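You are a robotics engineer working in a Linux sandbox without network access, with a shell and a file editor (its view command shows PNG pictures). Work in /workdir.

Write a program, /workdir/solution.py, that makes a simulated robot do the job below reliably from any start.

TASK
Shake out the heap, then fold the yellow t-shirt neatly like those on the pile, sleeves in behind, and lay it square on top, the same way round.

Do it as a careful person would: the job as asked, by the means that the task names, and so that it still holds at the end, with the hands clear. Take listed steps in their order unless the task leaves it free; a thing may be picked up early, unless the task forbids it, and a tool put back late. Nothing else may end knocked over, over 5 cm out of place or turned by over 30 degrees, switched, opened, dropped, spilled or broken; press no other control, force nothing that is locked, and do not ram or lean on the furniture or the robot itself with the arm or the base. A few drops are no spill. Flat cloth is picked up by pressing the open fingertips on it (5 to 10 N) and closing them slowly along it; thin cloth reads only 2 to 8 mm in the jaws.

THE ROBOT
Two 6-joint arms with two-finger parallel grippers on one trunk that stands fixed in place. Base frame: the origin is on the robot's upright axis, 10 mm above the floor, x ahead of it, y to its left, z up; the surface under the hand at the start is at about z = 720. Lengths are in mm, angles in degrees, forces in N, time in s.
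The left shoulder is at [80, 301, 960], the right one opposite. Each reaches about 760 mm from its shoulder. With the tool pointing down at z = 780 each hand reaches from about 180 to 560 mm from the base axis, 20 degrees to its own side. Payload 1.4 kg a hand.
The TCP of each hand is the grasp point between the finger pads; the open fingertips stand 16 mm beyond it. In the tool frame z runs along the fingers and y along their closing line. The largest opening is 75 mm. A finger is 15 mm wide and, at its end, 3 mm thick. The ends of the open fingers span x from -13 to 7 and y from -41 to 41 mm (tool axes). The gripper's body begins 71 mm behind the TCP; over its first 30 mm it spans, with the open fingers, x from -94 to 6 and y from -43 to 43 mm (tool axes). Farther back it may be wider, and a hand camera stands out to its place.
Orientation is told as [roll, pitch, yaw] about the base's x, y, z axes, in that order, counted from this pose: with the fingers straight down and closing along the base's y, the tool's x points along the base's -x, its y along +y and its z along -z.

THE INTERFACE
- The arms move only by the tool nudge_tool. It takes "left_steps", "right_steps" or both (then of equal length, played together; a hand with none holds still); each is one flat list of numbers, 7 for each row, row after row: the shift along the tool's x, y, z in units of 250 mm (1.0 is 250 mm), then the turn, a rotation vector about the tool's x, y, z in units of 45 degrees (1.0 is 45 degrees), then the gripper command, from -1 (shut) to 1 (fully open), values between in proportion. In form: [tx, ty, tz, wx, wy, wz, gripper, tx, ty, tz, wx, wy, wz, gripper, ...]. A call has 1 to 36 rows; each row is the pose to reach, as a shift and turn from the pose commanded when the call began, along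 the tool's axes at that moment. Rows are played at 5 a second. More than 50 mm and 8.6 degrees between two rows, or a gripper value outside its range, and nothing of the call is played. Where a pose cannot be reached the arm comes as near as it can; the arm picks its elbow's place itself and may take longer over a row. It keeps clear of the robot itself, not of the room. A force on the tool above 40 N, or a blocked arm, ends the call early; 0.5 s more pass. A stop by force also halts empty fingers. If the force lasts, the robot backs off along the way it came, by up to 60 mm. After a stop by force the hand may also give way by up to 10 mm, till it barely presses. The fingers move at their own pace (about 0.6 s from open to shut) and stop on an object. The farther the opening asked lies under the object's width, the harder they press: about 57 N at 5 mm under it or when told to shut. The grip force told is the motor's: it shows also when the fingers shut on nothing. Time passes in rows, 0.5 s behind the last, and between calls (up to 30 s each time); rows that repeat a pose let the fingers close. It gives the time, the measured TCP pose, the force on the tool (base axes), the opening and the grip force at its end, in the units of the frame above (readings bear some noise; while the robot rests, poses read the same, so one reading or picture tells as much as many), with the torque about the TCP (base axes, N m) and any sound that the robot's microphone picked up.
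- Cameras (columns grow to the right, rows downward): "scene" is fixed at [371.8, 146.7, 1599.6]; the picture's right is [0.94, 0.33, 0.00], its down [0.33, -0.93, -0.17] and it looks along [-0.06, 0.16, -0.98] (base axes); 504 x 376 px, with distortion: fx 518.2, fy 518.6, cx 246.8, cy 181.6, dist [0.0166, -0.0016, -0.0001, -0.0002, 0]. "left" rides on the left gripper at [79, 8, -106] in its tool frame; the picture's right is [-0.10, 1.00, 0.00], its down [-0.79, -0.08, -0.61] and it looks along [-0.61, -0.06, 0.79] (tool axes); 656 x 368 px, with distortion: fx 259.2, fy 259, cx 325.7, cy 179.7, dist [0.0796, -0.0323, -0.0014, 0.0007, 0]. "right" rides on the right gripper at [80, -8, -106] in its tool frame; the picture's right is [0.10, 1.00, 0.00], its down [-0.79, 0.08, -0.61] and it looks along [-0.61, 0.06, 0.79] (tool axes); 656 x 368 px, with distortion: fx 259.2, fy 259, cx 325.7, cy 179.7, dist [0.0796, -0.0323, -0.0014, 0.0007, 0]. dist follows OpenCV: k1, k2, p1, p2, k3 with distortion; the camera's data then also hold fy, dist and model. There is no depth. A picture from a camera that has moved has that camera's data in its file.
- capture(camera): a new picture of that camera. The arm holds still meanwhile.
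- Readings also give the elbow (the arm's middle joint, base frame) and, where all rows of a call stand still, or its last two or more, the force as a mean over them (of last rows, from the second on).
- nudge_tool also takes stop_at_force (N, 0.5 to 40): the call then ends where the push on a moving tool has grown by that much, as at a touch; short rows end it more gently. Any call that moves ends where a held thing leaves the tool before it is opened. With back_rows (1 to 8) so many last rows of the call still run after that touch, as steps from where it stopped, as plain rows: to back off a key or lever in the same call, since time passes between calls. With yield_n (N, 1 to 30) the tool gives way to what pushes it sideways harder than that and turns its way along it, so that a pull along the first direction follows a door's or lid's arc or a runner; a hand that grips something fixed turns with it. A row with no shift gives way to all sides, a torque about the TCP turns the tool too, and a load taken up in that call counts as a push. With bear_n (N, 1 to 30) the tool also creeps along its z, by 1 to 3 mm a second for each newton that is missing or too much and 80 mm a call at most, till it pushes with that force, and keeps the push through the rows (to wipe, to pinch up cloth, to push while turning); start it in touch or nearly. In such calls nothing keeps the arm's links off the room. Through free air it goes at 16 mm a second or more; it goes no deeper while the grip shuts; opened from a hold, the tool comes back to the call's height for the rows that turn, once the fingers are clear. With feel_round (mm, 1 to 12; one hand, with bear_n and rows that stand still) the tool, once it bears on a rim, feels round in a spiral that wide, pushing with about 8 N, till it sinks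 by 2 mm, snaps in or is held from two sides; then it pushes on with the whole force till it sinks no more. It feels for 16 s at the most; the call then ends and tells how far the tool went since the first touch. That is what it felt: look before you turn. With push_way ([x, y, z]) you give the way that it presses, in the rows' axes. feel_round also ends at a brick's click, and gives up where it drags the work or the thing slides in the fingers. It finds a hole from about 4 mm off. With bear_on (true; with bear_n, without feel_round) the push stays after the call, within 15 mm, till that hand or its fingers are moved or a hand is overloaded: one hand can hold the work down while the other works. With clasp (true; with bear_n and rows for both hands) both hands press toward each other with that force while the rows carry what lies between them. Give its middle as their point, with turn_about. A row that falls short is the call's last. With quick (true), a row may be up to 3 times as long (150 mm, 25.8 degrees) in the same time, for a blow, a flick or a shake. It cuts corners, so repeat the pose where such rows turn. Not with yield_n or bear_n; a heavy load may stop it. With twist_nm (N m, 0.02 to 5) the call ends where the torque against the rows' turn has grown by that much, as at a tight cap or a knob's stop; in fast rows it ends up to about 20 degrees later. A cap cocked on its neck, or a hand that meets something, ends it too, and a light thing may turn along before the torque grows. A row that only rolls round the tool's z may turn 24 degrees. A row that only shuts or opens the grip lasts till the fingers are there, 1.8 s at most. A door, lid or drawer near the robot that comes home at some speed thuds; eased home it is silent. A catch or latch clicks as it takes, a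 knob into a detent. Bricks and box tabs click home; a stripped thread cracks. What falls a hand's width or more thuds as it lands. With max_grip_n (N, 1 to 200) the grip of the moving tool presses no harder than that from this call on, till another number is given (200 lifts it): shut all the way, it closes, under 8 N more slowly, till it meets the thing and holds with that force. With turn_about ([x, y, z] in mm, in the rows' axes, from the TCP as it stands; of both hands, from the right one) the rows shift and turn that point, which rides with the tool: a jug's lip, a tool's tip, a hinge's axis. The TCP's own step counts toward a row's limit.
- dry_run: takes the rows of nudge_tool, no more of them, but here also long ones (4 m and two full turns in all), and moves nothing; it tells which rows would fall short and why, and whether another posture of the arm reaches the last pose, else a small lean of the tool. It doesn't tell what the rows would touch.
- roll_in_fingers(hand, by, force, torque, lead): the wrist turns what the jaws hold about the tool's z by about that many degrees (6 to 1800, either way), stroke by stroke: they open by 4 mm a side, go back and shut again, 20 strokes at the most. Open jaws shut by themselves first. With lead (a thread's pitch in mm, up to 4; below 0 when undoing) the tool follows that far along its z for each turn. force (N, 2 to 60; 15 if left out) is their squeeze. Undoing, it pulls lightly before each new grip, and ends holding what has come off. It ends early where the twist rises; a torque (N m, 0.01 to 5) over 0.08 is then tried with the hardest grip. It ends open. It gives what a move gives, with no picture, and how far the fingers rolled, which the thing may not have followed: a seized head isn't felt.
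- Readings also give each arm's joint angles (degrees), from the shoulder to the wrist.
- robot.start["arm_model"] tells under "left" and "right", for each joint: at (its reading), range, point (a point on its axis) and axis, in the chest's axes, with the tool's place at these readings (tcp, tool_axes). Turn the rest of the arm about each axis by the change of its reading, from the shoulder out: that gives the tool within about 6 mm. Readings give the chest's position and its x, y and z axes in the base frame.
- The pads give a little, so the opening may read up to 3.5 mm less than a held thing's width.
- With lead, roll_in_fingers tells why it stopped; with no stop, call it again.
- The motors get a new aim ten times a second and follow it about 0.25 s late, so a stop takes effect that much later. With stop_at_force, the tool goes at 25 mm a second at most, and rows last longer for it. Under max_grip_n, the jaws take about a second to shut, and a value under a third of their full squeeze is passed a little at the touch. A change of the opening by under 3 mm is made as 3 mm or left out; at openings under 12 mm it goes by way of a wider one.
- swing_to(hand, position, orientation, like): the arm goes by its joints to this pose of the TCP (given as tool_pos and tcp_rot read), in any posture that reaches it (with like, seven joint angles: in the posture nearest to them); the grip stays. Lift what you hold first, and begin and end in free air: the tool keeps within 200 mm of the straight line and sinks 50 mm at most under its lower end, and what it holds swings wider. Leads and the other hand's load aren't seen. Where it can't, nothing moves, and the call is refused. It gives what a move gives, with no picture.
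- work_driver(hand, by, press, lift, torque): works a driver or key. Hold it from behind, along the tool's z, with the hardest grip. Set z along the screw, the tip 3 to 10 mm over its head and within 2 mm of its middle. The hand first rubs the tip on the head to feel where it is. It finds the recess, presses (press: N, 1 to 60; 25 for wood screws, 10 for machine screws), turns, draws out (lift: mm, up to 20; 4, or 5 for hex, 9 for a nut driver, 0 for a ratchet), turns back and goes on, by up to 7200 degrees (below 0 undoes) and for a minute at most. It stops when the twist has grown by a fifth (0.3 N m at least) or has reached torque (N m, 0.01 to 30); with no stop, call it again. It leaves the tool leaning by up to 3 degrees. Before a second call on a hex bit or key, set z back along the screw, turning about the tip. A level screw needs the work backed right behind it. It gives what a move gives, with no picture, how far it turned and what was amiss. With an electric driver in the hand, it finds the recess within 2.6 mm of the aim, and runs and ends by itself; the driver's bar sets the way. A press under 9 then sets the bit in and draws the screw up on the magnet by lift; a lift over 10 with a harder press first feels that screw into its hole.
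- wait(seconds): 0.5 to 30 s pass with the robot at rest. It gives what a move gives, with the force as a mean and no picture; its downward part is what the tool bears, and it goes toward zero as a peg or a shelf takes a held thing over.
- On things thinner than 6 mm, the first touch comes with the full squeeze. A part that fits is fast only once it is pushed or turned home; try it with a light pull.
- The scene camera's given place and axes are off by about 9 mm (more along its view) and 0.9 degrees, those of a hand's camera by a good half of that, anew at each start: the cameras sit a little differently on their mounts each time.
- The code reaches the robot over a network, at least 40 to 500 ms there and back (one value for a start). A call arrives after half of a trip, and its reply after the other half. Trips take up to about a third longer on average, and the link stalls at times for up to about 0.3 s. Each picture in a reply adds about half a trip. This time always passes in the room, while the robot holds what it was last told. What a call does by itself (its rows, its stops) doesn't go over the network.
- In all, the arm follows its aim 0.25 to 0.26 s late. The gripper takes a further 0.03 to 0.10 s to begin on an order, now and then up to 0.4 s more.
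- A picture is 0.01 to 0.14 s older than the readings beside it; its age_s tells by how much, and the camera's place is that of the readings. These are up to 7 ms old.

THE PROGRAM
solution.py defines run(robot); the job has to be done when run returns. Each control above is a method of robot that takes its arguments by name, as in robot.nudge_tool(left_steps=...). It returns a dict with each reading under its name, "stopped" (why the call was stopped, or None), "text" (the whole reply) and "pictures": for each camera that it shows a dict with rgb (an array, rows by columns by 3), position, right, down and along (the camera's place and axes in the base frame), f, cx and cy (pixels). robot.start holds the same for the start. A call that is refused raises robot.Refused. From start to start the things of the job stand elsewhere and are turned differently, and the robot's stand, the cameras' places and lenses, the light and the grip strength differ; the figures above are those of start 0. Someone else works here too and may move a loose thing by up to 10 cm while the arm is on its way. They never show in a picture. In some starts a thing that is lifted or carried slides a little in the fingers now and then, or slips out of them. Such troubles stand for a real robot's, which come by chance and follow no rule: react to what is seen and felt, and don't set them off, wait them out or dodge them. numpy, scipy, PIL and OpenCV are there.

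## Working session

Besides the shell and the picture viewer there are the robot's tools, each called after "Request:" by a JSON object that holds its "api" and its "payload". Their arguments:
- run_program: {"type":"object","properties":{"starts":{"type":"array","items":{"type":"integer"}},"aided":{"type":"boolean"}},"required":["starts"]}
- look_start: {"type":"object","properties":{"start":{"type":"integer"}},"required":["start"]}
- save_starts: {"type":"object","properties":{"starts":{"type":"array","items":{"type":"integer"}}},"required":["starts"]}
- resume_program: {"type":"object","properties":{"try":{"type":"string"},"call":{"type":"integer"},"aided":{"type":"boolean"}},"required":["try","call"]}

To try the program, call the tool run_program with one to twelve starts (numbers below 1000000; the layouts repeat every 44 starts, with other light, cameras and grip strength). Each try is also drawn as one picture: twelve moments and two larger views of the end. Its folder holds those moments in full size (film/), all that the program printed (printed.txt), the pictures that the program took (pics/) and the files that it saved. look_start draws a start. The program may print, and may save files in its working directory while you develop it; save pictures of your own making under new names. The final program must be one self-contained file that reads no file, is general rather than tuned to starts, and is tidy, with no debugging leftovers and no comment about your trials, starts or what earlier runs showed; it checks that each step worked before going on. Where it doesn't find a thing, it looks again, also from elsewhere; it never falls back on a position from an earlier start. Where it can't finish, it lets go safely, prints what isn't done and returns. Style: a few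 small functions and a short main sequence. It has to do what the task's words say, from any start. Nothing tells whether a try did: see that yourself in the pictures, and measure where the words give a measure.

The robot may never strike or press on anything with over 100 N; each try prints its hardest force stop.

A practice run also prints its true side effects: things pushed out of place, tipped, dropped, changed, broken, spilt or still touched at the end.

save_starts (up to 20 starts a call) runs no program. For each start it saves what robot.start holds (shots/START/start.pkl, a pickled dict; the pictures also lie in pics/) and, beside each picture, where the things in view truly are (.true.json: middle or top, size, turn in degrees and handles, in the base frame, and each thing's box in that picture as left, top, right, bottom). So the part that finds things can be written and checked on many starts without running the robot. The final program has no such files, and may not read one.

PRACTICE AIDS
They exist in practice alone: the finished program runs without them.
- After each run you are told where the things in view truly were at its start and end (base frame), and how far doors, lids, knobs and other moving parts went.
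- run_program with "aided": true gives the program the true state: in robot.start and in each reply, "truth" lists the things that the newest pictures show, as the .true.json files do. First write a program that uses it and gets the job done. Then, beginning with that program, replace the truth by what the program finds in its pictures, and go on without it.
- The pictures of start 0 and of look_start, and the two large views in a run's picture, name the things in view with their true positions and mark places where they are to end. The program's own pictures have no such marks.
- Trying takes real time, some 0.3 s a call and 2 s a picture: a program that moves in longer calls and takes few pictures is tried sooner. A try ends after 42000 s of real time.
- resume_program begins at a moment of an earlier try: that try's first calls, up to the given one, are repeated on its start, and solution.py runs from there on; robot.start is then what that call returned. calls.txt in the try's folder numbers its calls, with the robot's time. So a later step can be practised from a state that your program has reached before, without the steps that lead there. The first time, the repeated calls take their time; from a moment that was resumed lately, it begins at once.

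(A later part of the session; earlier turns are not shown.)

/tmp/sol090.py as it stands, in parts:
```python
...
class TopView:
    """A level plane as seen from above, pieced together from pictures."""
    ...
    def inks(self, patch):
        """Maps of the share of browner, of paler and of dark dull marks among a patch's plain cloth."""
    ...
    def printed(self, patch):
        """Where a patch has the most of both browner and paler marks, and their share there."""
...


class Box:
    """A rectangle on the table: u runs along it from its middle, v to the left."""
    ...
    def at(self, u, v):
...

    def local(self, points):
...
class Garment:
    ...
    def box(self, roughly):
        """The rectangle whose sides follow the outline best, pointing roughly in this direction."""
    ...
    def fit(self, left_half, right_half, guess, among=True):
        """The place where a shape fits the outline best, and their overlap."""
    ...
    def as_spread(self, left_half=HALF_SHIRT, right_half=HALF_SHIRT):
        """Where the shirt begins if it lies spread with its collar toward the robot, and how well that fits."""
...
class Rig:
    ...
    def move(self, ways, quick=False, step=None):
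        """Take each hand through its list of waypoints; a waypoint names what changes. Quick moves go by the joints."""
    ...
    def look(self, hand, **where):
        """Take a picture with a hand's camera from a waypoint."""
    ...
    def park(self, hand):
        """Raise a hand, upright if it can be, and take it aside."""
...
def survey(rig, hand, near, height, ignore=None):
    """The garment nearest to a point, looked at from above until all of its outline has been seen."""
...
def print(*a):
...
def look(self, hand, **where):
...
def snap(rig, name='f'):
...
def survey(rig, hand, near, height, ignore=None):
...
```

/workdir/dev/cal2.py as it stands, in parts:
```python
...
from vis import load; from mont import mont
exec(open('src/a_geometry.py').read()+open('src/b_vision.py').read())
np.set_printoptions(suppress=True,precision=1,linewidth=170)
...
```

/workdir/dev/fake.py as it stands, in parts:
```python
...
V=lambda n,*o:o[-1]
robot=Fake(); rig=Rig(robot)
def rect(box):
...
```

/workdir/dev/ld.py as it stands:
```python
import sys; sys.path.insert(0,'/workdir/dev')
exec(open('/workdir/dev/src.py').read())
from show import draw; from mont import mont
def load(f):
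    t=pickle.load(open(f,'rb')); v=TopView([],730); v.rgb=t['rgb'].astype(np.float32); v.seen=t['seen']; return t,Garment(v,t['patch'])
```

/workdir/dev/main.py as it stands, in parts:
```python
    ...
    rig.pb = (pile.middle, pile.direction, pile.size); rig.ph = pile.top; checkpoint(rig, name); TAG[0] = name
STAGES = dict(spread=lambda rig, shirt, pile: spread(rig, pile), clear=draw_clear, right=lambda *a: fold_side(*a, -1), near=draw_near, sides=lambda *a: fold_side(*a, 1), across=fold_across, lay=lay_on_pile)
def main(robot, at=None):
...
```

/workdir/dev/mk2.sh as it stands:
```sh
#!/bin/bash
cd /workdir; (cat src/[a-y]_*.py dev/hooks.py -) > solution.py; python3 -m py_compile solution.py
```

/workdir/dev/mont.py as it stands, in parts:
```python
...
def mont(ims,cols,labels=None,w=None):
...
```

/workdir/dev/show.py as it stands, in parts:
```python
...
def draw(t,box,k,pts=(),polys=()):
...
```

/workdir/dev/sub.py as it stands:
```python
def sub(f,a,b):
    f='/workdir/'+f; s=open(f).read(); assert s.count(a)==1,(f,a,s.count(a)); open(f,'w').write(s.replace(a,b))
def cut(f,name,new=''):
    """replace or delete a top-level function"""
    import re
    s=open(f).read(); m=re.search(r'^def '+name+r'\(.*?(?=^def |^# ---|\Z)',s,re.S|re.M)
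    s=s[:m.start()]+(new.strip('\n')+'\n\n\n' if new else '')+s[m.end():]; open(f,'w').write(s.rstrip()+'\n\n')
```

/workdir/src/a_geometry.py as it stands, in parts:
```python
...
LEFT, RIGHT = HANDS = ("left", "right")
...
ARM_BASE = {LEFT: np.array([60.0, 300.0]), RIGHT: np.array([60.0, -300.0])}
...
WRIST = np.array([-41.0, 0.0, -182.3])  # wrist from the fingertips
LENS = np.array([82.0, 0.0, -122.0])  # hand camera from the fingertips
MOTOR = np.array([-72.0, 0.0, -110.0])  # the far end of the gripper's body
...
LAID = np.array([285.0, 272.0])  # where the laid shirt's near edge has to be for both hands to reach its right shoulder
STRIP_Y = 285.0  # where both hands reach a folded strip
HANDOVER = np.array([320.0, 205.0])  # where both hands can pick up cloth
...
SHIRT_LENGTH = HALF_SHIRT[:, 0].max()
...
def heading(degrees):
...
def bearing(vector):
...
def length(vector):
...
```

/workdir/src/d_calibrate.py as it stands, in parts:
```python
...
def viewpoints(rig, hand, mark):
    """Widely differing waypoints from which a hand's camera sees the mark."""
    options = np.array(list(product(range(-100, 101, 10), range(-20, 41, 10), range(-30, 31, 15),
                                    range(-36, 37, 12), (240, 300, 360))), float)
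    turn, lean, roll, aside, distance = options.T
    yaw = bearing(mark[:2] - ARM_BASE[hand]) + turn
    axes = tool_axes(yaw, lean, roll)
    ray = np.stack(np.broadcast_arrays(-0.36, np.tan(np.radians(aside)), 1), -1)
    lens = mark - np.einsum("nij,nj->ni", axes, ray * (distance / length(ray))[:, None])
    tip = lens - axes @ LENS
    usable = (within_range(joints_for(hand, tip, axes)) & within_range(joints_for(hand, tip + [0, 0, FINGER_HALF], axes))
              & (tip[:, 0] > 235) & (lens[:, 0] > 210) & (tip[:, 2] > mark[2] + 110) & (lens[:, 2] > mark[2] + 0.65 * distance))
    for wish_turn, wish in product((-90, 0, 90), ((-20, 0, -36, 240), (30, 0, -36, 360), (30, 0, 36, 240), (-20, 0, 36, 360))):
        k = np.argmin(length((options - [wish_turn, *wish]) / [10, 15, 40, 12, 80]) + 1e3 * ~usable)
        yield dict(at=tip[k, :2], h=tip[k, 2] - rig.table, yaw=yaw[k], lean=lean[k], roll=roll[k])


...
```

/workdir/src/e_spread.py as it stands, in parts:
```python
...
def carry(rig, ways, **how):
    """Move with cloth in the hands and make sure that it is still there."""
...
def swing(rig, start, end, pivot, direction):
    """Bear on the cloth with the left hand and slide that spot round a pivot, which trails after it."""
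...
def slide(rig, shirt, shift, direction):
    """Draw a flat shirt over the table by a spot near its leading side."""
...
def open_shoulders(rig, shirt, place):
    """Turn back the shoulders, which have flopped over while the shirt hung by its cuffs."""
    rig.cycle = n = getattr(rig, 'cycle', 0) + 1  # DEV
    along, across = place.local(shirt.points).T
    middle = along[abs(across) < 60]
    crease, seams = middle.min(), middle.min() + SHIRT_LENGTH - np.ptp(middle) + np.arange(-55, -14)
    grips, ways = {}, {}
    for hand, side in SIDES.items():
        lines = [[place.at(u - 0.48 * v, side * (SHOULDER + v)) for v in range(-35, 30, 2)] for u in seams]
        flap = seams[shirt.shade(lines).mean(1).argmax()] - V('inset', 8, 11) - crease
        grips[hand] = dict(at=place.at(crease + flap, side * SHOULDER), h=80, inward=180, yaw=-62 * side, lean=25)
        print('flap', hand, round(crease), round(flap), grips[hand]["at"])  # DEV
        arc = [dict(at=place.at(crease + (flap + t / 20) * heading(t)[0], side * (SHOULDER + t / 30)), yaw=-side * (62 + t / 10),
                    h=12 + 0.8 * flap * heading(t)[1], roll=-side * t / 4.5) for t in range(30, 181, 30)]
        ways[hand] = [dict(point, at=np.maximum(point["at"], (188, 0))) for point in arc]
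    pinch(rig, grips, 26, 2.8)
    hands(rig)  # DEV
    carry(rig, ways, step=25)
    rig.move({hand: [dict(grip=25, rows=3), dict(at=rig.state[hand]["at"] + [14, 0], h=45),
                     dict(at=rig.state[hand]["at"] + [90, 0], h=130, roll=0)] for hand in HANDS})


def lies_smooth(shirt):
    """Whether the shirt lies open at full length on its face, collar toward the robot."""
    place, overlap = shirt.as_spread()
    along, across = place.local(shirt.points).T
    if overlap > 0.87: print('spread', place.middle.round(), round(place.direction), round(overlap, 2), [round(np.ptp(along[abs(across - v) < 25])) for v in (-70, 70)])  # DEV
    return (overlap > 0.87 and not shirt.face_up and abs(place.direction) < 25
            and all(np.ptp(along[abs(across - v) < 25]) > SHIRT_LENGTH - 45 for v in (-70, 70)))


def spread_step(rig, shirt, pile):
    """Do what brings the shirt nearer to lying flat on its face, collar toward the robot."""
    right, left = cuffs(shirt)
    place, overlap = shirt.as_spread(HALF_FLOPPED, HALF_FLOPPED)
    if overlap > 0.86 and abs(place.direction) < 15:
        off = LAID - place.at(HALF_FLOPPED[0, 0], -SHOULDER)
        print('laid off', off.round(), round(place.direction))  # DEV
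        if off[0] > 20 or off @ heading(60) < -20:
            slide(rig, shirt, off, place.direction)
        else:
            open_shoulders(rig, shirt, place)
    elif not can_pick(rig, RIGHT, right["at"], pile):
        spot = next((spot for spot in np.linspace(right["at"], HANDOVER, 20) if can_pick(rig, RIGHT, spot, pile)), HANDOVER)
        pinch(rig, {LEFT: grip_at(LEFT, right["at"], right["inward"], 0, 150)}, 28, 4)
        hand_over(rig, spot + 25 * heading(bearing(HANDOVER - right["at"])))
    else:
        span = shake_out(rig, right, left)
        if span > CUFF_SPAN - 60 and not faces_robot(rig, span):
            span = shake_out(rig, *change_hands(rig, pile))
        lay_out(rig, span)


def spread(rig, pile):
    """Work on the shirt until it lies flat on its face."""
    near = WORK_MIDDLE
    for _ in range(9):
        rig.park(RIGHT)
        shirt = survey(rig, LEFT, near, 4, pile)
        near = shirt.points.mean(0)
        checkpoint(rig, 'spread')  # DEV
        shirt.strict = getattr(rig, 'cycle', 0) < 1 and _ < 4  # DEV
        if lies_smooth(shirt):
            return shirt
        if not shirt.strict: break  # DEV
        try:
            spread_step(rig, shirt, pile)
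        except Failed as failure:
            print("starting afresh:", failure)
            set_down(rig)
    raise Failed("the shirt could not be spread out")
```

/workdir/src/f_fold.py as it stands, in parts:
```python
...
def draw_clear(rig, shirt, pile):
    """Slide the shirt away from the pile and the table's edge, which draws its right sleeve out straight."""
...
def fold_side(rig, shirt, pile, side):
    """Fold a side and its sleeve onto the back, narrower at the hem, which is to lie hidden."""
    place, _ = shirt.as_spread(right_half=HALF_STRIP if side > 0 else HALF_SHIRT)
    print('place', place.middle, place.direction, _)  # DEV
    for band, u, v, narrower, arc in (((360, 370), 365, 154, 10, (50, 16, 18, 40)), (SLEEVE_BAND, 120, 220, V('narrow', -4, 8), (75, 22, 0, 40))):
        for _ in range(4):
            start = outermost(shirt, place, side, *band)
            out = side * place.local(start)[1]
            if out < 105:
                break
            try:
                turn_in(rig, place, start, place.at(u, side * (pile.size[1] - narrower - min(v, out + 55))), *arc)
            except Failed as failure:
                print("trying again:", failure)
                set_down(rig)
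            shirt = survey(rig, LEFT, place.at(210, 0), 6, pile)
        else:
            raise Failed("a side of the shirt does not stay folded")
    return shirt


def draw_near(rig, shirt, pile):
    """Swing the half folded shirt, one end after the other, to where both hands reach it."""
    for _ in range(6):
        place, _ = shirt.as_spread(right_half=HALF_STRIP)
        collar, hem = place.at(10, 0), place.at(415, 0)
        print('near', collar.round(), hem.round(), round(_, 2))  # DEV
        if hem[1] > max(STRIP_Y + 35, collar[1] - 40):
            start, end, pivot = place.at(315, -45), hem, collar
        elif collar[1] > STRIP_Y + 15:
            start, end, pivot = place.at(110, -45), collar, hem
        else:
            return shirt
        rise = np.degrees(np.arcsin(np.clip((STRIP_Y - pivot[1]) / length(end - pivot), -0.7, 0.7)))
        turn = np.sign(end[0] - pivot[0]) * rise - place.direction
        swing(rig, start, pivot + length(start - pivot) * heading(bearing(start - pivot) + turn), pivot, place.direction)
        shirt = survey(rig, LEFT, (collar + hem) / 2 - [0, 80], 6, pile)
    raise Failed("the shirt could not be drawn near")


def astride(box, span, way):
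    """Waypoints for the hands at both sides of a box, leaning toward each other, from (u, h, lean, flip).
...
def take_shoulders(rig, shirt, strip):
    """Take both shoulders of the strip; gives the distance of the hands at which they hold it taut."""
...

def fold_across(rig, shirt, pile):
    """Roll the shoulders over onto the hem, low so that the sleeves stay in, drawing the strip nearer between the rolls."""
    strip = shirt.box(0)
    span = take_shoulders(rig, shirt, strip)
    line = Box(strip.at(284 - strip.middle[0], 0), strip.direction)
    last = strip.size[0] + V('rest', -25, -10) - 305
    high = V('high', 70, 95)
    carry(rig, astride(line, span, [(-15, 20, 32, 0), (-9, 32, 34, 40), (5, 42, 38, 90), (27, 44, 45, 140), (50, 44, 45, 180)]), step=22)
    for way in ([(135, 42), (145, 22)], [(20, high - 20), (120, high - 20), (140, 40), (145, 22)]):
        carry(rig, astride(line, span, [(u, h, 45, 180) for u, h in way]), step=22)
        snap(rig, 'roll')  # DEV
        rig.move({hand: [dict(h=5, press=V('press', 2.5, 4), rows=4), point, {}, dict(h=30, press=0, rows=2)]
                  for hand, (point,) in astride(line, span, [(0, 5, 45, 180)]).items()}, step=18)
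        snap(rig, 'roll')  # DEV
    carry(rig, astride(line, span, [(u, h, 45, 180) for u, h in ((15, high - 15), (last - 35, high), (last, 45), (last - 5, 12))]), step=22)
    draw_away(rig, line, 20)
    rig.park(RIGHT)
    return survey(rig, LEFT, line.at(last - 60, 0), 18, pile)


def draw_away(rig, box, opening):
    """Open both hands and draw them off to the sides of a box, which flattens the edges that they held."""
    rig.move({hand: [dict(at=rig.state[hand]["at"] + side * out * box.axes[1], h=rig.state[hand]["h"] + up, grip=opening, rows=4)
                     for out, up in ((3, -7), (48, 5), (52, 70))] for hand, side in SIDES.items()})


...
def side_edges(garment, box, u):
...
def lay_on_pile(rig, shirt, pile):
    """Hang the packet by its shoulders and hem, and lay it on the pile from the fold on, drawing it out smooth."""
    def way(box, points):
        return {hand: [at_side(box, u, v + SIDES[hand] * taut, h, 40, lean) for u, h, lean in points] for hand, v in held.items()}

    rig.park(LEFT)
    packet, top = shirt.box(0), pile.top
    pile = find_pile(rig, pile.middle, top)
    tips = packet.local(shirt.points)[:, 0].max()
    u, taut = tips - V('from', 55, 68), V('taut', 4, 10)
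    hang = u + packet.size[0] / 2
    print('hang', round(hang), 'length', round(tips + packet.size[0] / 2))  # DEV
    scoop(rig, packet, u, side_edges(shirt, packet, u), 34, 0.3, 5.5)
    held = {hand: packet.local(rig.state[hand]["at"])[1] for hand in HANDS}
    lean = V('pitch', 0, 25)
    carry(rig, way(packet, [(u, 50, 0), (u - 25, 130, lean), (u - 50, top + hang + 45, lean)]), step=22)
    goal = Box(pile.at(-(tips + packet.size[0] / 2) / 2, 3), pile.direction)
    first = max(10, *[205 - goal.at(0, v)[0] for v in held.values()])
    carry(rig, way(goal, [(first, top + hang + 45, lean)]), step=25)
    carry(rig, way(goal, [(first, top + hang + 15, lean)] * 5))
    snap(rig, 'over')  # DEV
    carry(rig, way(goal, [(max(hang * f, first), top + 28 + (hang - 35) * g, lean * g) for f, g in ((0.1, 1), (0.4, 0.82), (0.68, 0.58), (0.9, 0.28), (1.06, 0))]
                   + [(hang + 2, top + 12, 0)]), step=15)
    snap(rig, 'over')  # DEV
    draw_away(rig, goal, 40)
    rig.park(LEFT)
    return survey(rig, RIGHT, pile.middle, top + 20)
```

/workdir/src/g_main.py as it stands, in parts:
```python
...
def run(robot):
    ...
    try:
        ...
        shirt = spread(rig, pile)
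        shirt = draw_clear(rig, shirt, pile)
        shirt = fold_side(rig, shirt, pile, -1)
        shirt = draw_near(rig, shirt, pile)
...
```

View /workdir/view/a.png

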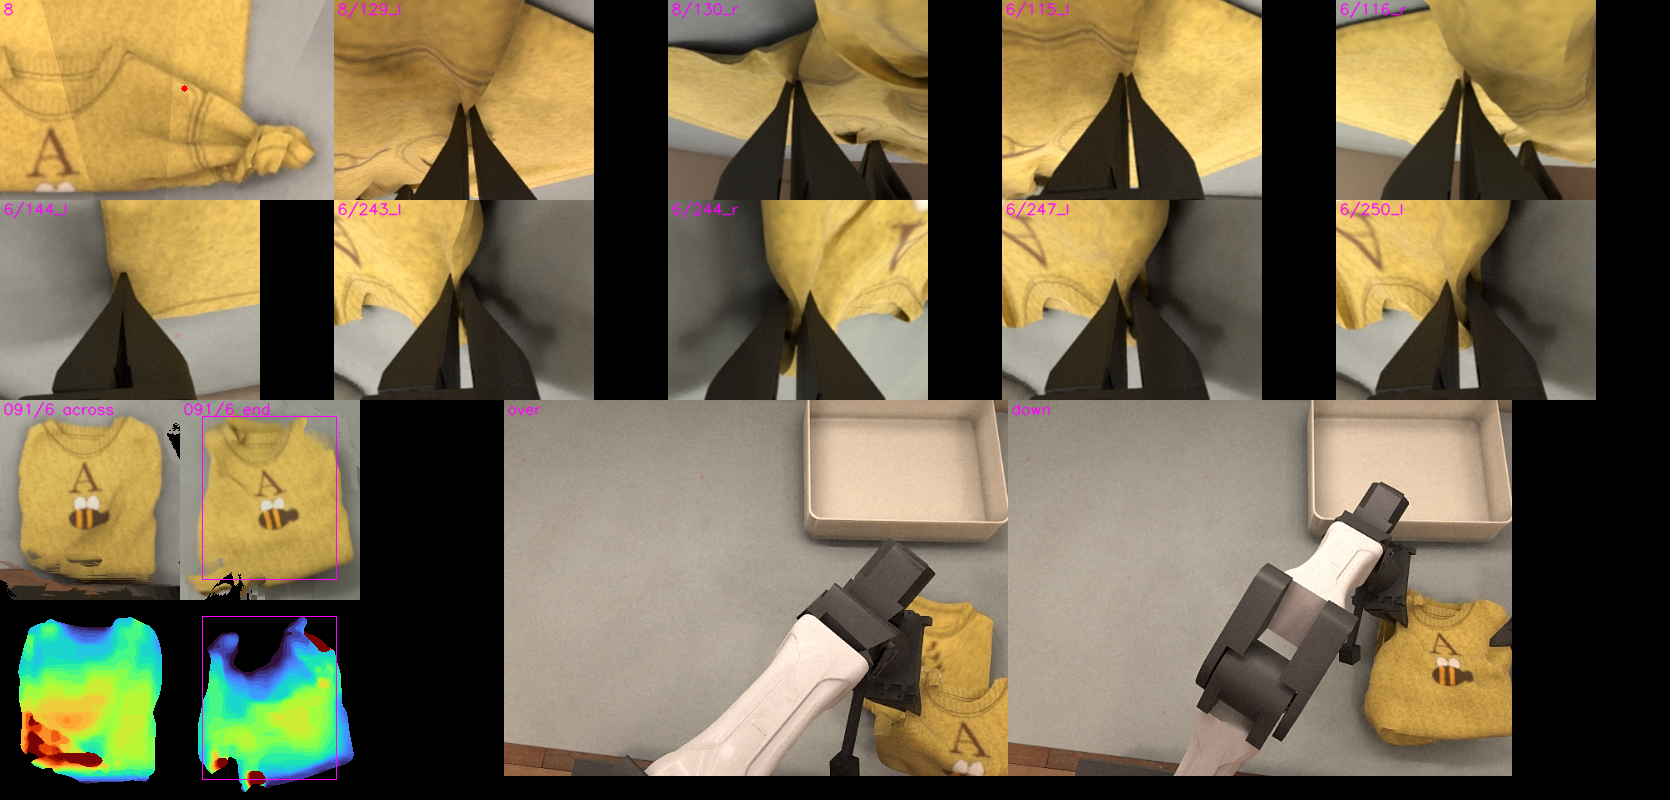

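```bash
cd /workdir && python3 - <<'E'
import sys; sys.path.insert(0,'dev')
from sub import *
sub('src/d_calibrate.py','''(lens[:, 2] > mark[2] + 0.65 * distance))
''','''(lens[:, 2] > mark[2] + 0.65 * distance))
    for part in (LENS, MOTOR, WRIST):
        usable &= length((tip + axes @ part)[:, :2] - ARM_BASE[hand] * [1, -1]) > CLEAR
''')
E
python3 dev/fake.py <<'E' | cut -c1-200
robot.verbose=0
for CLEAR in (0,260):
  for P in [(351,-211,11),(391,-192,13),(338,-150,-25),(303,-72,-17),(310,-215,20),(310,-230,-20)]:
    m=np.append(Box(P[:2],P[2]).at(-35,0),772); rig.park(RIGHT); rig.park(LEFT)
    with contextlib.redirect_stdout(io.StringIO()) as o:
        robot.verbose=1; W=list(viewpoints(rig,LEFT,m))
        for w in W: rig.look(LEFT,**w)
        rig.park(LEFT); robot.verbose=0
    print(CLEAR,P,[int(l.split('gap ')[1].split('@')[0]) for l in o.getvalue().splitlines()],[int(w['yaw']) for w in W], W[0]['at'].round())
E
```

```text
0 (351, -211, 11) [74, 127, 222, 167, 165, 183, 199, 204, 242, 267, 149, 170, 244] [-153, -143, -143, -163, -63, -63, -63, -63, 26, 16, 36, 36] [ 290. -272.]
0 (391, -192, 13) [116, 209, 254, 153, 149, 215, 210, 187, 221, 269, 150, 195, 238] [-149, -139, -139, -149, -59, -59, -59, -59, 30, 20, 30, 40] [ 352. -246.]
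0 (338, -150, -25) [89, 141, 287, 145, 140, 196, 234, 231, 266, 275, 150, 193, 243] [-150, -150, -150, -150, -60, -60, -60, -50, 29, 19, 39, 29] [ 299. -237.]
0 (303, -72, -17) [110, 168, 330, 274, 184, 269, 242, 253, 286, 340, 237, 233, 278] [-149, -149, -149, -159, -59, -59, -59, -49, 30, 30, 30, 30] [ 264. -164.]
0 (310, -215, 20) [57, 103, 196, 179, 160, 158, 175, 243, 203, 288, 179, 148, 148] [-157, -147, -147, -167, -67, -67, -67, -67, 32, 12, 22, 32] [ 247. -280.]
0 (310, -230, -20) [63, 100, 202, 185, 122, 133, 181, 248, 209, 295, 183, 180, 206] [-157, -157, -147, -167, -67, -67, -67, -67, 32, 12, 22, 22] [ 247. -271.]
260 (351, -211, 11) [203, 275, 222, 167, 165, 183, 199, 204, 242, 267, 232, 202, 244] [-153, -143, -143, -163, -63, -63, -63, -63, 26, 16, 26, 36] [ 364. -236.]
260 (391, -192, 13) [194, 309, 254, 190, 177, 215, 210, 187, 221, 269, 235, 238, 238] [-149, -139, -139, -159, -59, -59, -59, -59, 30, 20, 30, 40] [ 388. -225.]
260 (338, -150, -25) [197, 297, 287, 173, 160, 196, 234, 231, 266, 275, 236, 243, 243] [-150, -150, -150, -160, -60, -60, -60, -50, 29, 19, 29, 29] [ 380. -198.]
260 (303, -72, -17) [192, 271, 330, 274, 184, 269, 242, 253, 286, 340, 262, 252, 278] [-149, -149, -149, -159, -59, -59, -59, -49, 30, 30, 30, 30] [295. -83.]
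260 (310, -215, 20) [190, 270, 214, 179, 160, 158, 175, 243, 272, 288, 200, 200, 100] [-157, -147, -157, -167, -67, -67, -67, -67, 12, 12, 12, 12] [ 355. -228.]
260 (310, -230, -20) [202, 249, 202, 185, 167, 165, 181, 248, 277, 295, 206, 206, 108] [-157, -157, -147, -167, -67, -67, -67, -67, 12, 12, 12, 12] [ 355. -219.]
```

```bash
cd /workdir && python3 - <<'E'
import sys; sys.path.insert(0,'dev')
from sub import *
sub('src/d_calibrate.py','> CLEAR\n','> 260  # clear of the other arm\n')
cut('src/f_fold.py','draw_clear')
sub('src/g_main.py','        shirt = draw_clear(rig, shirt, pile)\n','')
sub('dev/main.py','clear=draw_clear, ','')
cut('src/e_spread.py','lies_smooth','''
def lies_open(shirt):
    """Where the shirt begins if it lies open on its face, collar toward the robot; else None."""
    place, overlap = shirt.as_spread()
    return place if overlap > 0.85 and not shirt.face_up and abs(place.direction) < 25 else None


def ready_to_fold(shirt):
    """Whether the shirt lies open at full length, clear of the table's edge."""
    place = lies_open(shirt)
    if not place or place.middle[0] < 200:
        return False
    along, across = place.local(shirt.points).T
    print('spread', place.middle.round(), round(place.direction), [round(np.ptp(along[abs(across - v) < 25])) for v in (-70, 70)])  # DEV
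    return all(np.ptp(along[abs(across - v) < 25]) > SHIRT_LENGTH - V('short', 70) for v in (-70, 70))
''')
sub('src/e_spread.py','''    if overlap > 0.86 and abs(place.direction) < 15:
''','''    opened = lies_open(shirt)
    if opened and opened.middle[0] < 200:
        slide(rig, shirt, np.array([235 - opened.middle[0], 95]), opened.direction)
    elif overlap > 0.86 and abs(place.direction) < 15:
''')
sub('src/e_spread.py','if lies_smooth(shirt):','if ready_to_fold(shirt):')
sub('src/e_spread.py',"        shirt.strict = getattr(rig, 'cycle', 0) < 1 and _ < 4  # DEV\n","")
sub('src/e_spread.py',"if not shirt.strict: break  # DEV","if _ > 3 or getattr(rig, 'cycle', 0) and not lies_open(shirt): break  # DEV")
sub('src/e_spread.py',"V('inset', 8, 11)","V('inset', 10, 12)")
sub('src/f_fold.py',"if hem[1] > max(STRIP_Y + 35, collar[1] - 40):","if hem[1] > max(STRIP_Y + 35, collar[1] - 40) or hem[0] < HEM_X - 22:")
sub('src/f_fold.py',"""        swing(rig, start, pivot + length(start - pivot) * heading(bearing(start - pivot) + turn), pivot, place.direction)
""","""        farther = max(HEM_X - collar[0] - 405 * heading(rise)[0], 0) * (end is hem)
        swing(rig, start, pivot + length(start - pivot) * heading(bearing(start - pivot) + turn) + [farther, 0], pivot, place.direction)
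""")
sub('src/a_geometry.py','STRIP_Y = 285.0  # where both hands reach a folded strip','HEM_X, STRIP_Y = 675.0, 280.0  # where the shirt has to lie for both hands to reach its shoulders')
sub('src/f_fold.py',"365, 154, 10, (50","365, 154, V('hem', 4, -8), (50")
sub('src/f_fold.py',"V('narrow', -4, 8)","8")
sub('src/f_fold.py',"V('rest', -25, -10)","V('rest', -30, -15)")
sub('src/f_fold.py',"V('press', 2.5, 4)","3.5")
sub('src/f_fold.py',"V('from', 55, 68), V('taut', 4, 10)","V('from', 80, 92), 6")
sub('src/f_fold.py',"side_edges(shirt, packet, u), 34, 0.3, 5.5)","side_edges(shirt, packet, u), V('bite', 40, 48), 0.3, 5.8)")
sub('src/f_fold.py','((3, -7), (48, 5), (52, 70))','((3, -7), (55, 5), (58, 70))')
E
grep -n "def spread(" -A22 src/e_spread.py; python3 dev/fake.py <<'E' | grep -v ^hang
robot.verbose=0
import traceback
for P in [(356,-78,-15),(338,-150,-25),(303,-72,-17),(425,-104,16),(351,-211,11)]:
    pile=Box(P[:2],P[2],(212,179),42); find_pile=lambda *a:pile; survey=lambda *a:None
    print(P)
    try:
        rig.park(LEFT); rig.park(RIGHT)
        lay_on_pile(rig,rect(Box((300,288),0,(215,186))),pile)
    except Failed as e: print('FAIL',e, traceback.format_exc().split('lay_on_pile')[1][:90])
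E
dev/mk2.sh < dev/main.py
```

```text
235:def spread(rig, pile):
236-    """Work on the shirt until it lies flat on its face."""
237-    near = WORK_MIDDLE
238-    for _ in range(9):
239-        rig.park(RIGHT)
240-        shirt = survey(rig, LEFT, near, 4, pile)
241-        near = shirt.points.mean(0)
242-        checkpoint(rig, 'spread')  # DEV
243-        if ready_to_fold(shirt):
244-            return shirt
245-        if _ > 3 or getattr(rig, 'cycle', 0) and not lies_open(shirt): break  # DEV
246-        try:
247-            spread_step(rig, shirt, pile)
248-        except Failed as failure:
249-            print("starting afresh:", failure)
250-            set_down(rig)
251-    raise Failed("the shirt could not be spread out")
252-
(356, -78, -15)
rows 10 gap 59@9 camh 150 camx 192 l [311. 349. 808.] lean -0..10 r [306. 226. 809.] lean 10..27
rows 11 gap 89@0 camh 130 camx 169 l [256. 348. 951.] lean -0..25 r [256. 228. 951.] lean -0..25
rows 16 gap 97@2 camh 147 camx 123 l [385. -20. 796.] lean -0..25 r [ 354. -137.  796.] lean -0..25
(338, -150, -25)
rows 10 gap 59@9 camh 150 camx 192 l [311. 349. 808.] lean -0..10 r [306. 226. 809.] lean 10..27
rows 11 gap 89@0 camh 130 camx 169 l [256. 348. 951.] lean -0..25 r [256. 228. 951.] lean -0..25
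rows 16 gap 97@7 camh 147 camx 97 l [377. -98. 796.] lean -0..25 r [ 326. -207.  796.] lean -0..25
(303, -72, -17)
rows 10 gap 59@9 camh 150 camx 192 l [311. 349. 808.] lean -0..10 r [306. 226. 809.] lean 10..27
rows 11 gap 89@0 camh 130 camx 169 l [256. 348. 951.] lean -0..25 r [256. 228. 951.] lean -0..25
rows 16 gap 97@12 camh 147 camx 71 l [334. -15. 796.] lean -0..25 r [ 299. -131.  796.] lean -0..25
rows 12 gap 99@0 camh 149 camx 186 l [351.  40. 879.] lean -0..-0 r [ 282. -186.  879.] lean -2..0
(425, -104, 16)
rows 10 gap 59@9 camh 150 camx 192 l [311. 349. 808.] lean -0..10 r [306. 226. 809.] lean 10..27
rows 11 gap 89@0 camh 130 camx 169 l [256. 348. 951.] lean -0..25 r [256. 228. 951.] lean -0..25
rows 16 gap 97@13 camh 147 camx 189 l [420. -40. 796.] lean -0..25 r [ 453. -155.  796.] lean -0..25
(351, -211, 11)
rows 10 gap 59@9 camh 150 camx 192 l [311. 349. 808.] lean -0..10 r [306. 226. 809.] lean 10..27
rows 11 gap 89@0 camh 130 camx 169 l [256. 348. 951.] lean -0..25 r [256. 228. 951.] lean -0..25
rows 16 gap 97@8 camh 147 camx 122 l [ 352. -146.  796.] lean -0..25 r [ 375. -265.  796.] lean -0..25
```

```bash
cd /workdir && python3 - <<'E'
import sys; sys.path.insert(0,'dev')
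from sub import *
cut('src/f_fold.py','fold_across','''
def fold_across(rig, shirt, pile):
    """Roll the shoulders over onto the hem, low so that the sleeves stay in, drawing the strip nearer between the rolls."""
    def rolled(way):
        return astride(line, span, [(u, h, 45, 180) for u, h in way])

    strip = shirt.box(0)
    span = take_shoulders(rig, shirt, strip)
    line = Box(strip.at(284 - strip.middle[0], 0), strip.direction)
    carry(rig, astride(line, span, [(-12, 20, 32, 0), (-6, 32, 34, 40), (8, 42, 38, 90), (30, 44, 45, 140), (52, 44, 45, 180)]), step=22)
    for way, back in (([(135, 42), (145, 22)], 0), ([(20, 55), (120, 55), (140, 40), (145, 22)], 35)):
        carry(rig, rolled(way), step=22)
        snap(rig, 'roll')  # DEV
        rig.move({hand: [dict(h=5, press=3.5, rows=4), point, {}, dict(h=30, press=0, rows=2)]
                  for hand, (point,) in rolled([(back, 5)]).items()}, step=18)
        snap(rig, 'roll')  # DEV
    last = strip.size[0] + V('rest', -30, -15) - 267
    carry(rig, rolled([(45, 65), (last - 25, 78), (last, 45), (last - 5, 12)]), step=22)
    draw_away(rig, line, 20)
    rig.park(RIGHT)
    return survey(rig, LEFT, line.at(last - 60, 0), 18, pile)
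''')
E
dev/mk2.sh < dev/main.py
```

```text
(no output)
```

Request:
{"api": "run_program", "payload": {"starts": [0,1,2,3,4,5,6,8,11,12,15,17], "aided": true}}

```text
start 0: the simulator could not run this start; take another

start 1: the program ran to its end; ended at 173 s after 130 calls; force stops 0; side effects: none; picture: runs/092_start1/film.png
truly, at the start (base frame, mm): yellow t-shirt middle [437.0, 291.0, 756.0], its own corners (two of the hem, then the upper outer ends) [[437.0, 370.0, 726.0], [442.0, 298.0, 726.0], [336.0, 248.0, 726.0], [517.0, 341.0, 726.0]], the middle of its top edge [409.0, 209.0, 730.0], 20% lying open; folded yellow t-shirt middle [367.0, -92.0, 756.0], turned -95.0 degrees; folded yellow t-shirt middle [377.0, -91.0, 735.0], turned -97.0 degrees
truly, at the end (base frame, mm): yellow t-shirt middle [332.0, 384.0, 729.0], its own corners (two of the hem, then the upper outer ends) [[545.0, 550.0, 731.0], [556.0, 234.0, 728.0], [243.0, 146.0, 741.0], [248.0, 597.0, 748.0]], the middle of its top edge [183.0, 370.0, 751.0], 89% lying open; folded yellow t-shirt middle [367.0, -92.0, 756.0], turned -95.0 degrees; folded yellow t-shirt middle [377.0, -91.0, 735.0], turned -97.0 degrees
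CRASH

start 2: the simulator could not run this start; take another

start 3: the simulator could not run this start; take another

start 4: the simulator could not run this start; take another

start 5: the simulator could not run this start; take another

start 6: the simulator could not run this start; take another

start 8: the program ran to its end; ended at 167 s after 140 calls; force stops 0; side effects: none; picture: runs/092_start8/film.png
truly, at the start (base frame, mm): yellow t-shirt middle [431.0, 269.0, 753.0], its own corners (two of the hem, then the upper outer ends) [[432.0, 349.0, 723.0], [436.0, 276.0, 722.0], [330.0, 226.0, 722.0], [512.0, 319.0, 722.0]], the middle of its top edge [404.0, 187.0, 726.0], 20% lying open; folded yellow t-shirt middle [322.0, -106.0, 752.0], turned -67.0 degrees; folded yellow t-shirt middle [329.0, -102.0, 731.0], turned -69.0 degrees
truly, at the end (base frame, mm): yellow t-shirt middle [261.0, 365.0, 730.0], its own corners (two of the hem, then the upper outer ends) [[480.0, 397.0, 725.0], [314.0, 175.0, 725.0], [250.0, 168.0, 753.0], [219.0, 605.0, 725.0]], the middle of its top edge [198.0, 379.0, 728.0], 64% lying open; folded yellow t-shirt middle [322.0, -106.0, 752.0], turned -67.0 degrees
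CRASH

start 11: the simulator could not run this start; take another

start 12: the simulator could not run this start; take another

start 15: the simulator could not run this start; take another

start 17: the simulator could not run this start; take another
```

```bash
cd /workdir; ls -d runs/092*; for d in runs/092*; do echo $d $(ls $d | wc -l) $(tail -1 $d/log.txt | cut -c1-100); done; grep -A6 '^flap left' runs/092_start8/log.txt runs/092_start1/log.txt -h | cut -c1-120; free -g | head -2; df -h /workdir | tail -1; python3 - <<'E'
exec(open('dev/ld.py').read())
import glob,re
ims=[];lab=[]
for d in ('runs/092_start8','runs/092_start1'):
    L=open(d+'/log.txt').read()
    G=[np.array(list(map(float,m.split()))) for m in re.findall(r'flap \w+ \d+ \d+ \[(.*?)\]',L)][:2]
    print(re.findall(r'^fit.*',L,re.M))
    F=sorted(glob.glob(d+'/*_spread.top')); n=int(F[-2].split('/')[-1][:3])
    P=[pickle.load(open(x,'rb')) for x in sorted(glob.glob(d+'/*_spread_left.pkl')) if n-8<=int(x.split('/')[-1][:3])<=n]
    v=TopView(P,P[0]['zt']+10,(240,130),(480,640),1.2); im=v.rgb.astype(np.uint8)[...,::-1].copy()
    for g in G: cv2.circle(im,tuple(int(a) for a in ((g-v.low)/v.cell)[::-1]),2,(0,0,255),-1)
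    fs=sorted(glob.glob(d+'/*.hand.png'))[-2:]; t,g=load(F[-1]); print(g.as_spread()[1], g.face_up, g.view.printed(g.patch), g.view.inks(g.patch)[2].max())
    ims+=[im[::-1,::-1]]+[cv2.imread(f) for f in fs]+[draw(t,[120,600,100,660],2.2)]; lab+=[d[14:]]+[f[14:-9] for f in fs]+['']
cv2.imwrite('view/a.png',mont(ims,4,lab))
E
```

```text
runs/092_start0
runs/092_start1
runs/092_start11
runs/092_start12
runs/092_start15
runs/092_start17
runs/092_start2
runs/092_start3
runs/092_start4
runs/092_start5
runs/092_start6
runs/092_start8
runs/092_start0 204 near [275. 286.] [679. 320.] 0.95
runs/092_start1 148
runs/092_start11 210 [185 t=255 w=1048] L [618 452 11] l23 e[-4 4 -5] g2.0
runs/092_start12 141 flap right 120 66 [375.8 256.8]
runs/092_start15 207 [181 t=247 w=1038] L [609 453 45] l22 e[-9 -3 -7] g43.7
runs/092_start17 210 [184 t=259 w=1060] L [622 451 14] l25 e[-1 5 -2] g1.8
runs/092_start2 148 [139 t=215 w=1035] L [511 363 58] l0 e[ 0 -1 3] g74.5
runs/092_start3 213 [186 t=252 w=1050] L [620 460 56] l24 e[ 2 -2 4] g44.4
runs/092_start4 162 [148 t=260 w=1043] L [596 330 15] l18 e[-1 0 -3] g49.9 R [ 290 -480 242] l10 e[0 0 0] g49.9
runs/092_start5 196 [173 t=220 w=1034] L [554 420 57] l0 e[2 1 2] g74.5
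runs/092_start6 191 [171 t=253 w=1070] L [380 366 56] l0 e[1 0 1] g74.9
runs/092_start8 162
flap left 124 92 [368.7 478.3]
flap right 124 100 [372.1 268.2]
[128 t=149 w=653] L [369 479  50] l25 e[0 1 1] g25.6 R [362 266  57] l41 e[-9 -2  6] g26.2 
[129 t=153 w=696] L [366 477  13] l25 e[-3 -2 -3] g2.5 R [372 269  18] l41 e[ 0  1 -1] g2.3 
[132 t=157 w=745] L [187 485  16] l11 e[-1 -3  3] g2.5 R [187 272  25] l42 e[-1  5  7] g2.3 
[133 t=159 w=776] L [279 486 135] l23 e[ 1 -2 -1] g24.5 R [279 266 133] l36 e[ 1 -1 -3] g24.7 
[134 t=162 w=778] R [ 295 -477  241] l10 e[ 5  2 -2] g75.0 
--
flap left 125 92 [380.3 491.9]
flap right 125 92 [382.5 282. ]
[114 t=149 w=503] L [383 493  50] l25 e[3 1 0] g26.0 R [379 285  57] l42 e[-4  3  5] g25.5 
[115 t=153 w=564] L [378 490  12] l25 e[-2 -2 -5] g2.3 R [379 281  16] l40 e[-3 -1 -3] g1.8 
[118 t=157 w=623] L [190 491  15] l16 e[ 2 -5  1] g2.3 R [195 279  22] l39 e[5 5 5] g1.6 
[119 t=160 w=653] L [279 494 134] l24 e[ 1 -2 -2] g24.6 R [279 271 128] l33 e[-1 -3 -7] g24.6 
[120 t=163 w=655] R [ 294 -484  239] l10 e[ 4 -4 -3] g74.8 
               total        used        free      shared  buff/cache   available
Mem:               3           0           3           0           0           3
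/dev/vda        252G  4.0G   78G   5% /
['fit 0.61 [ 0.1  0.  -0.6 -0.1 -2.5  6.1 15.4  7.8 -2.4 -0.2  0.4 -0.  12.1 -3.4  1.5] [  0.   -1.2  -0.3  -5.9   0.5   2.7 -15.4  -7.8   2.4  -0.1   0.5  -0.1   2.2   1.9  -7.5] [ 299.7 -127.   761.4]']
0.6407379928765561 False (array([ 120., -480.]), np.float32(0.0)) 0.0
['fit 0.96 [-0.   0.3 -0.3  1.   2.6  1.4 -1.5  0.4 -0.4 -0.3 -0.3 -0.  -2.9 -0.2  6.3] [-0.  -0.1  0.5  0.3 -0.8 -2.3  1.6 -0.4  0.4 -0.3 -0.1 -0.  -2.3  5.   3.6] [327.2 -87.8 762.1]']
0.8844086725637257 True (array([304., 222.]), np.float32(0.13287333)) 0.008781727
```

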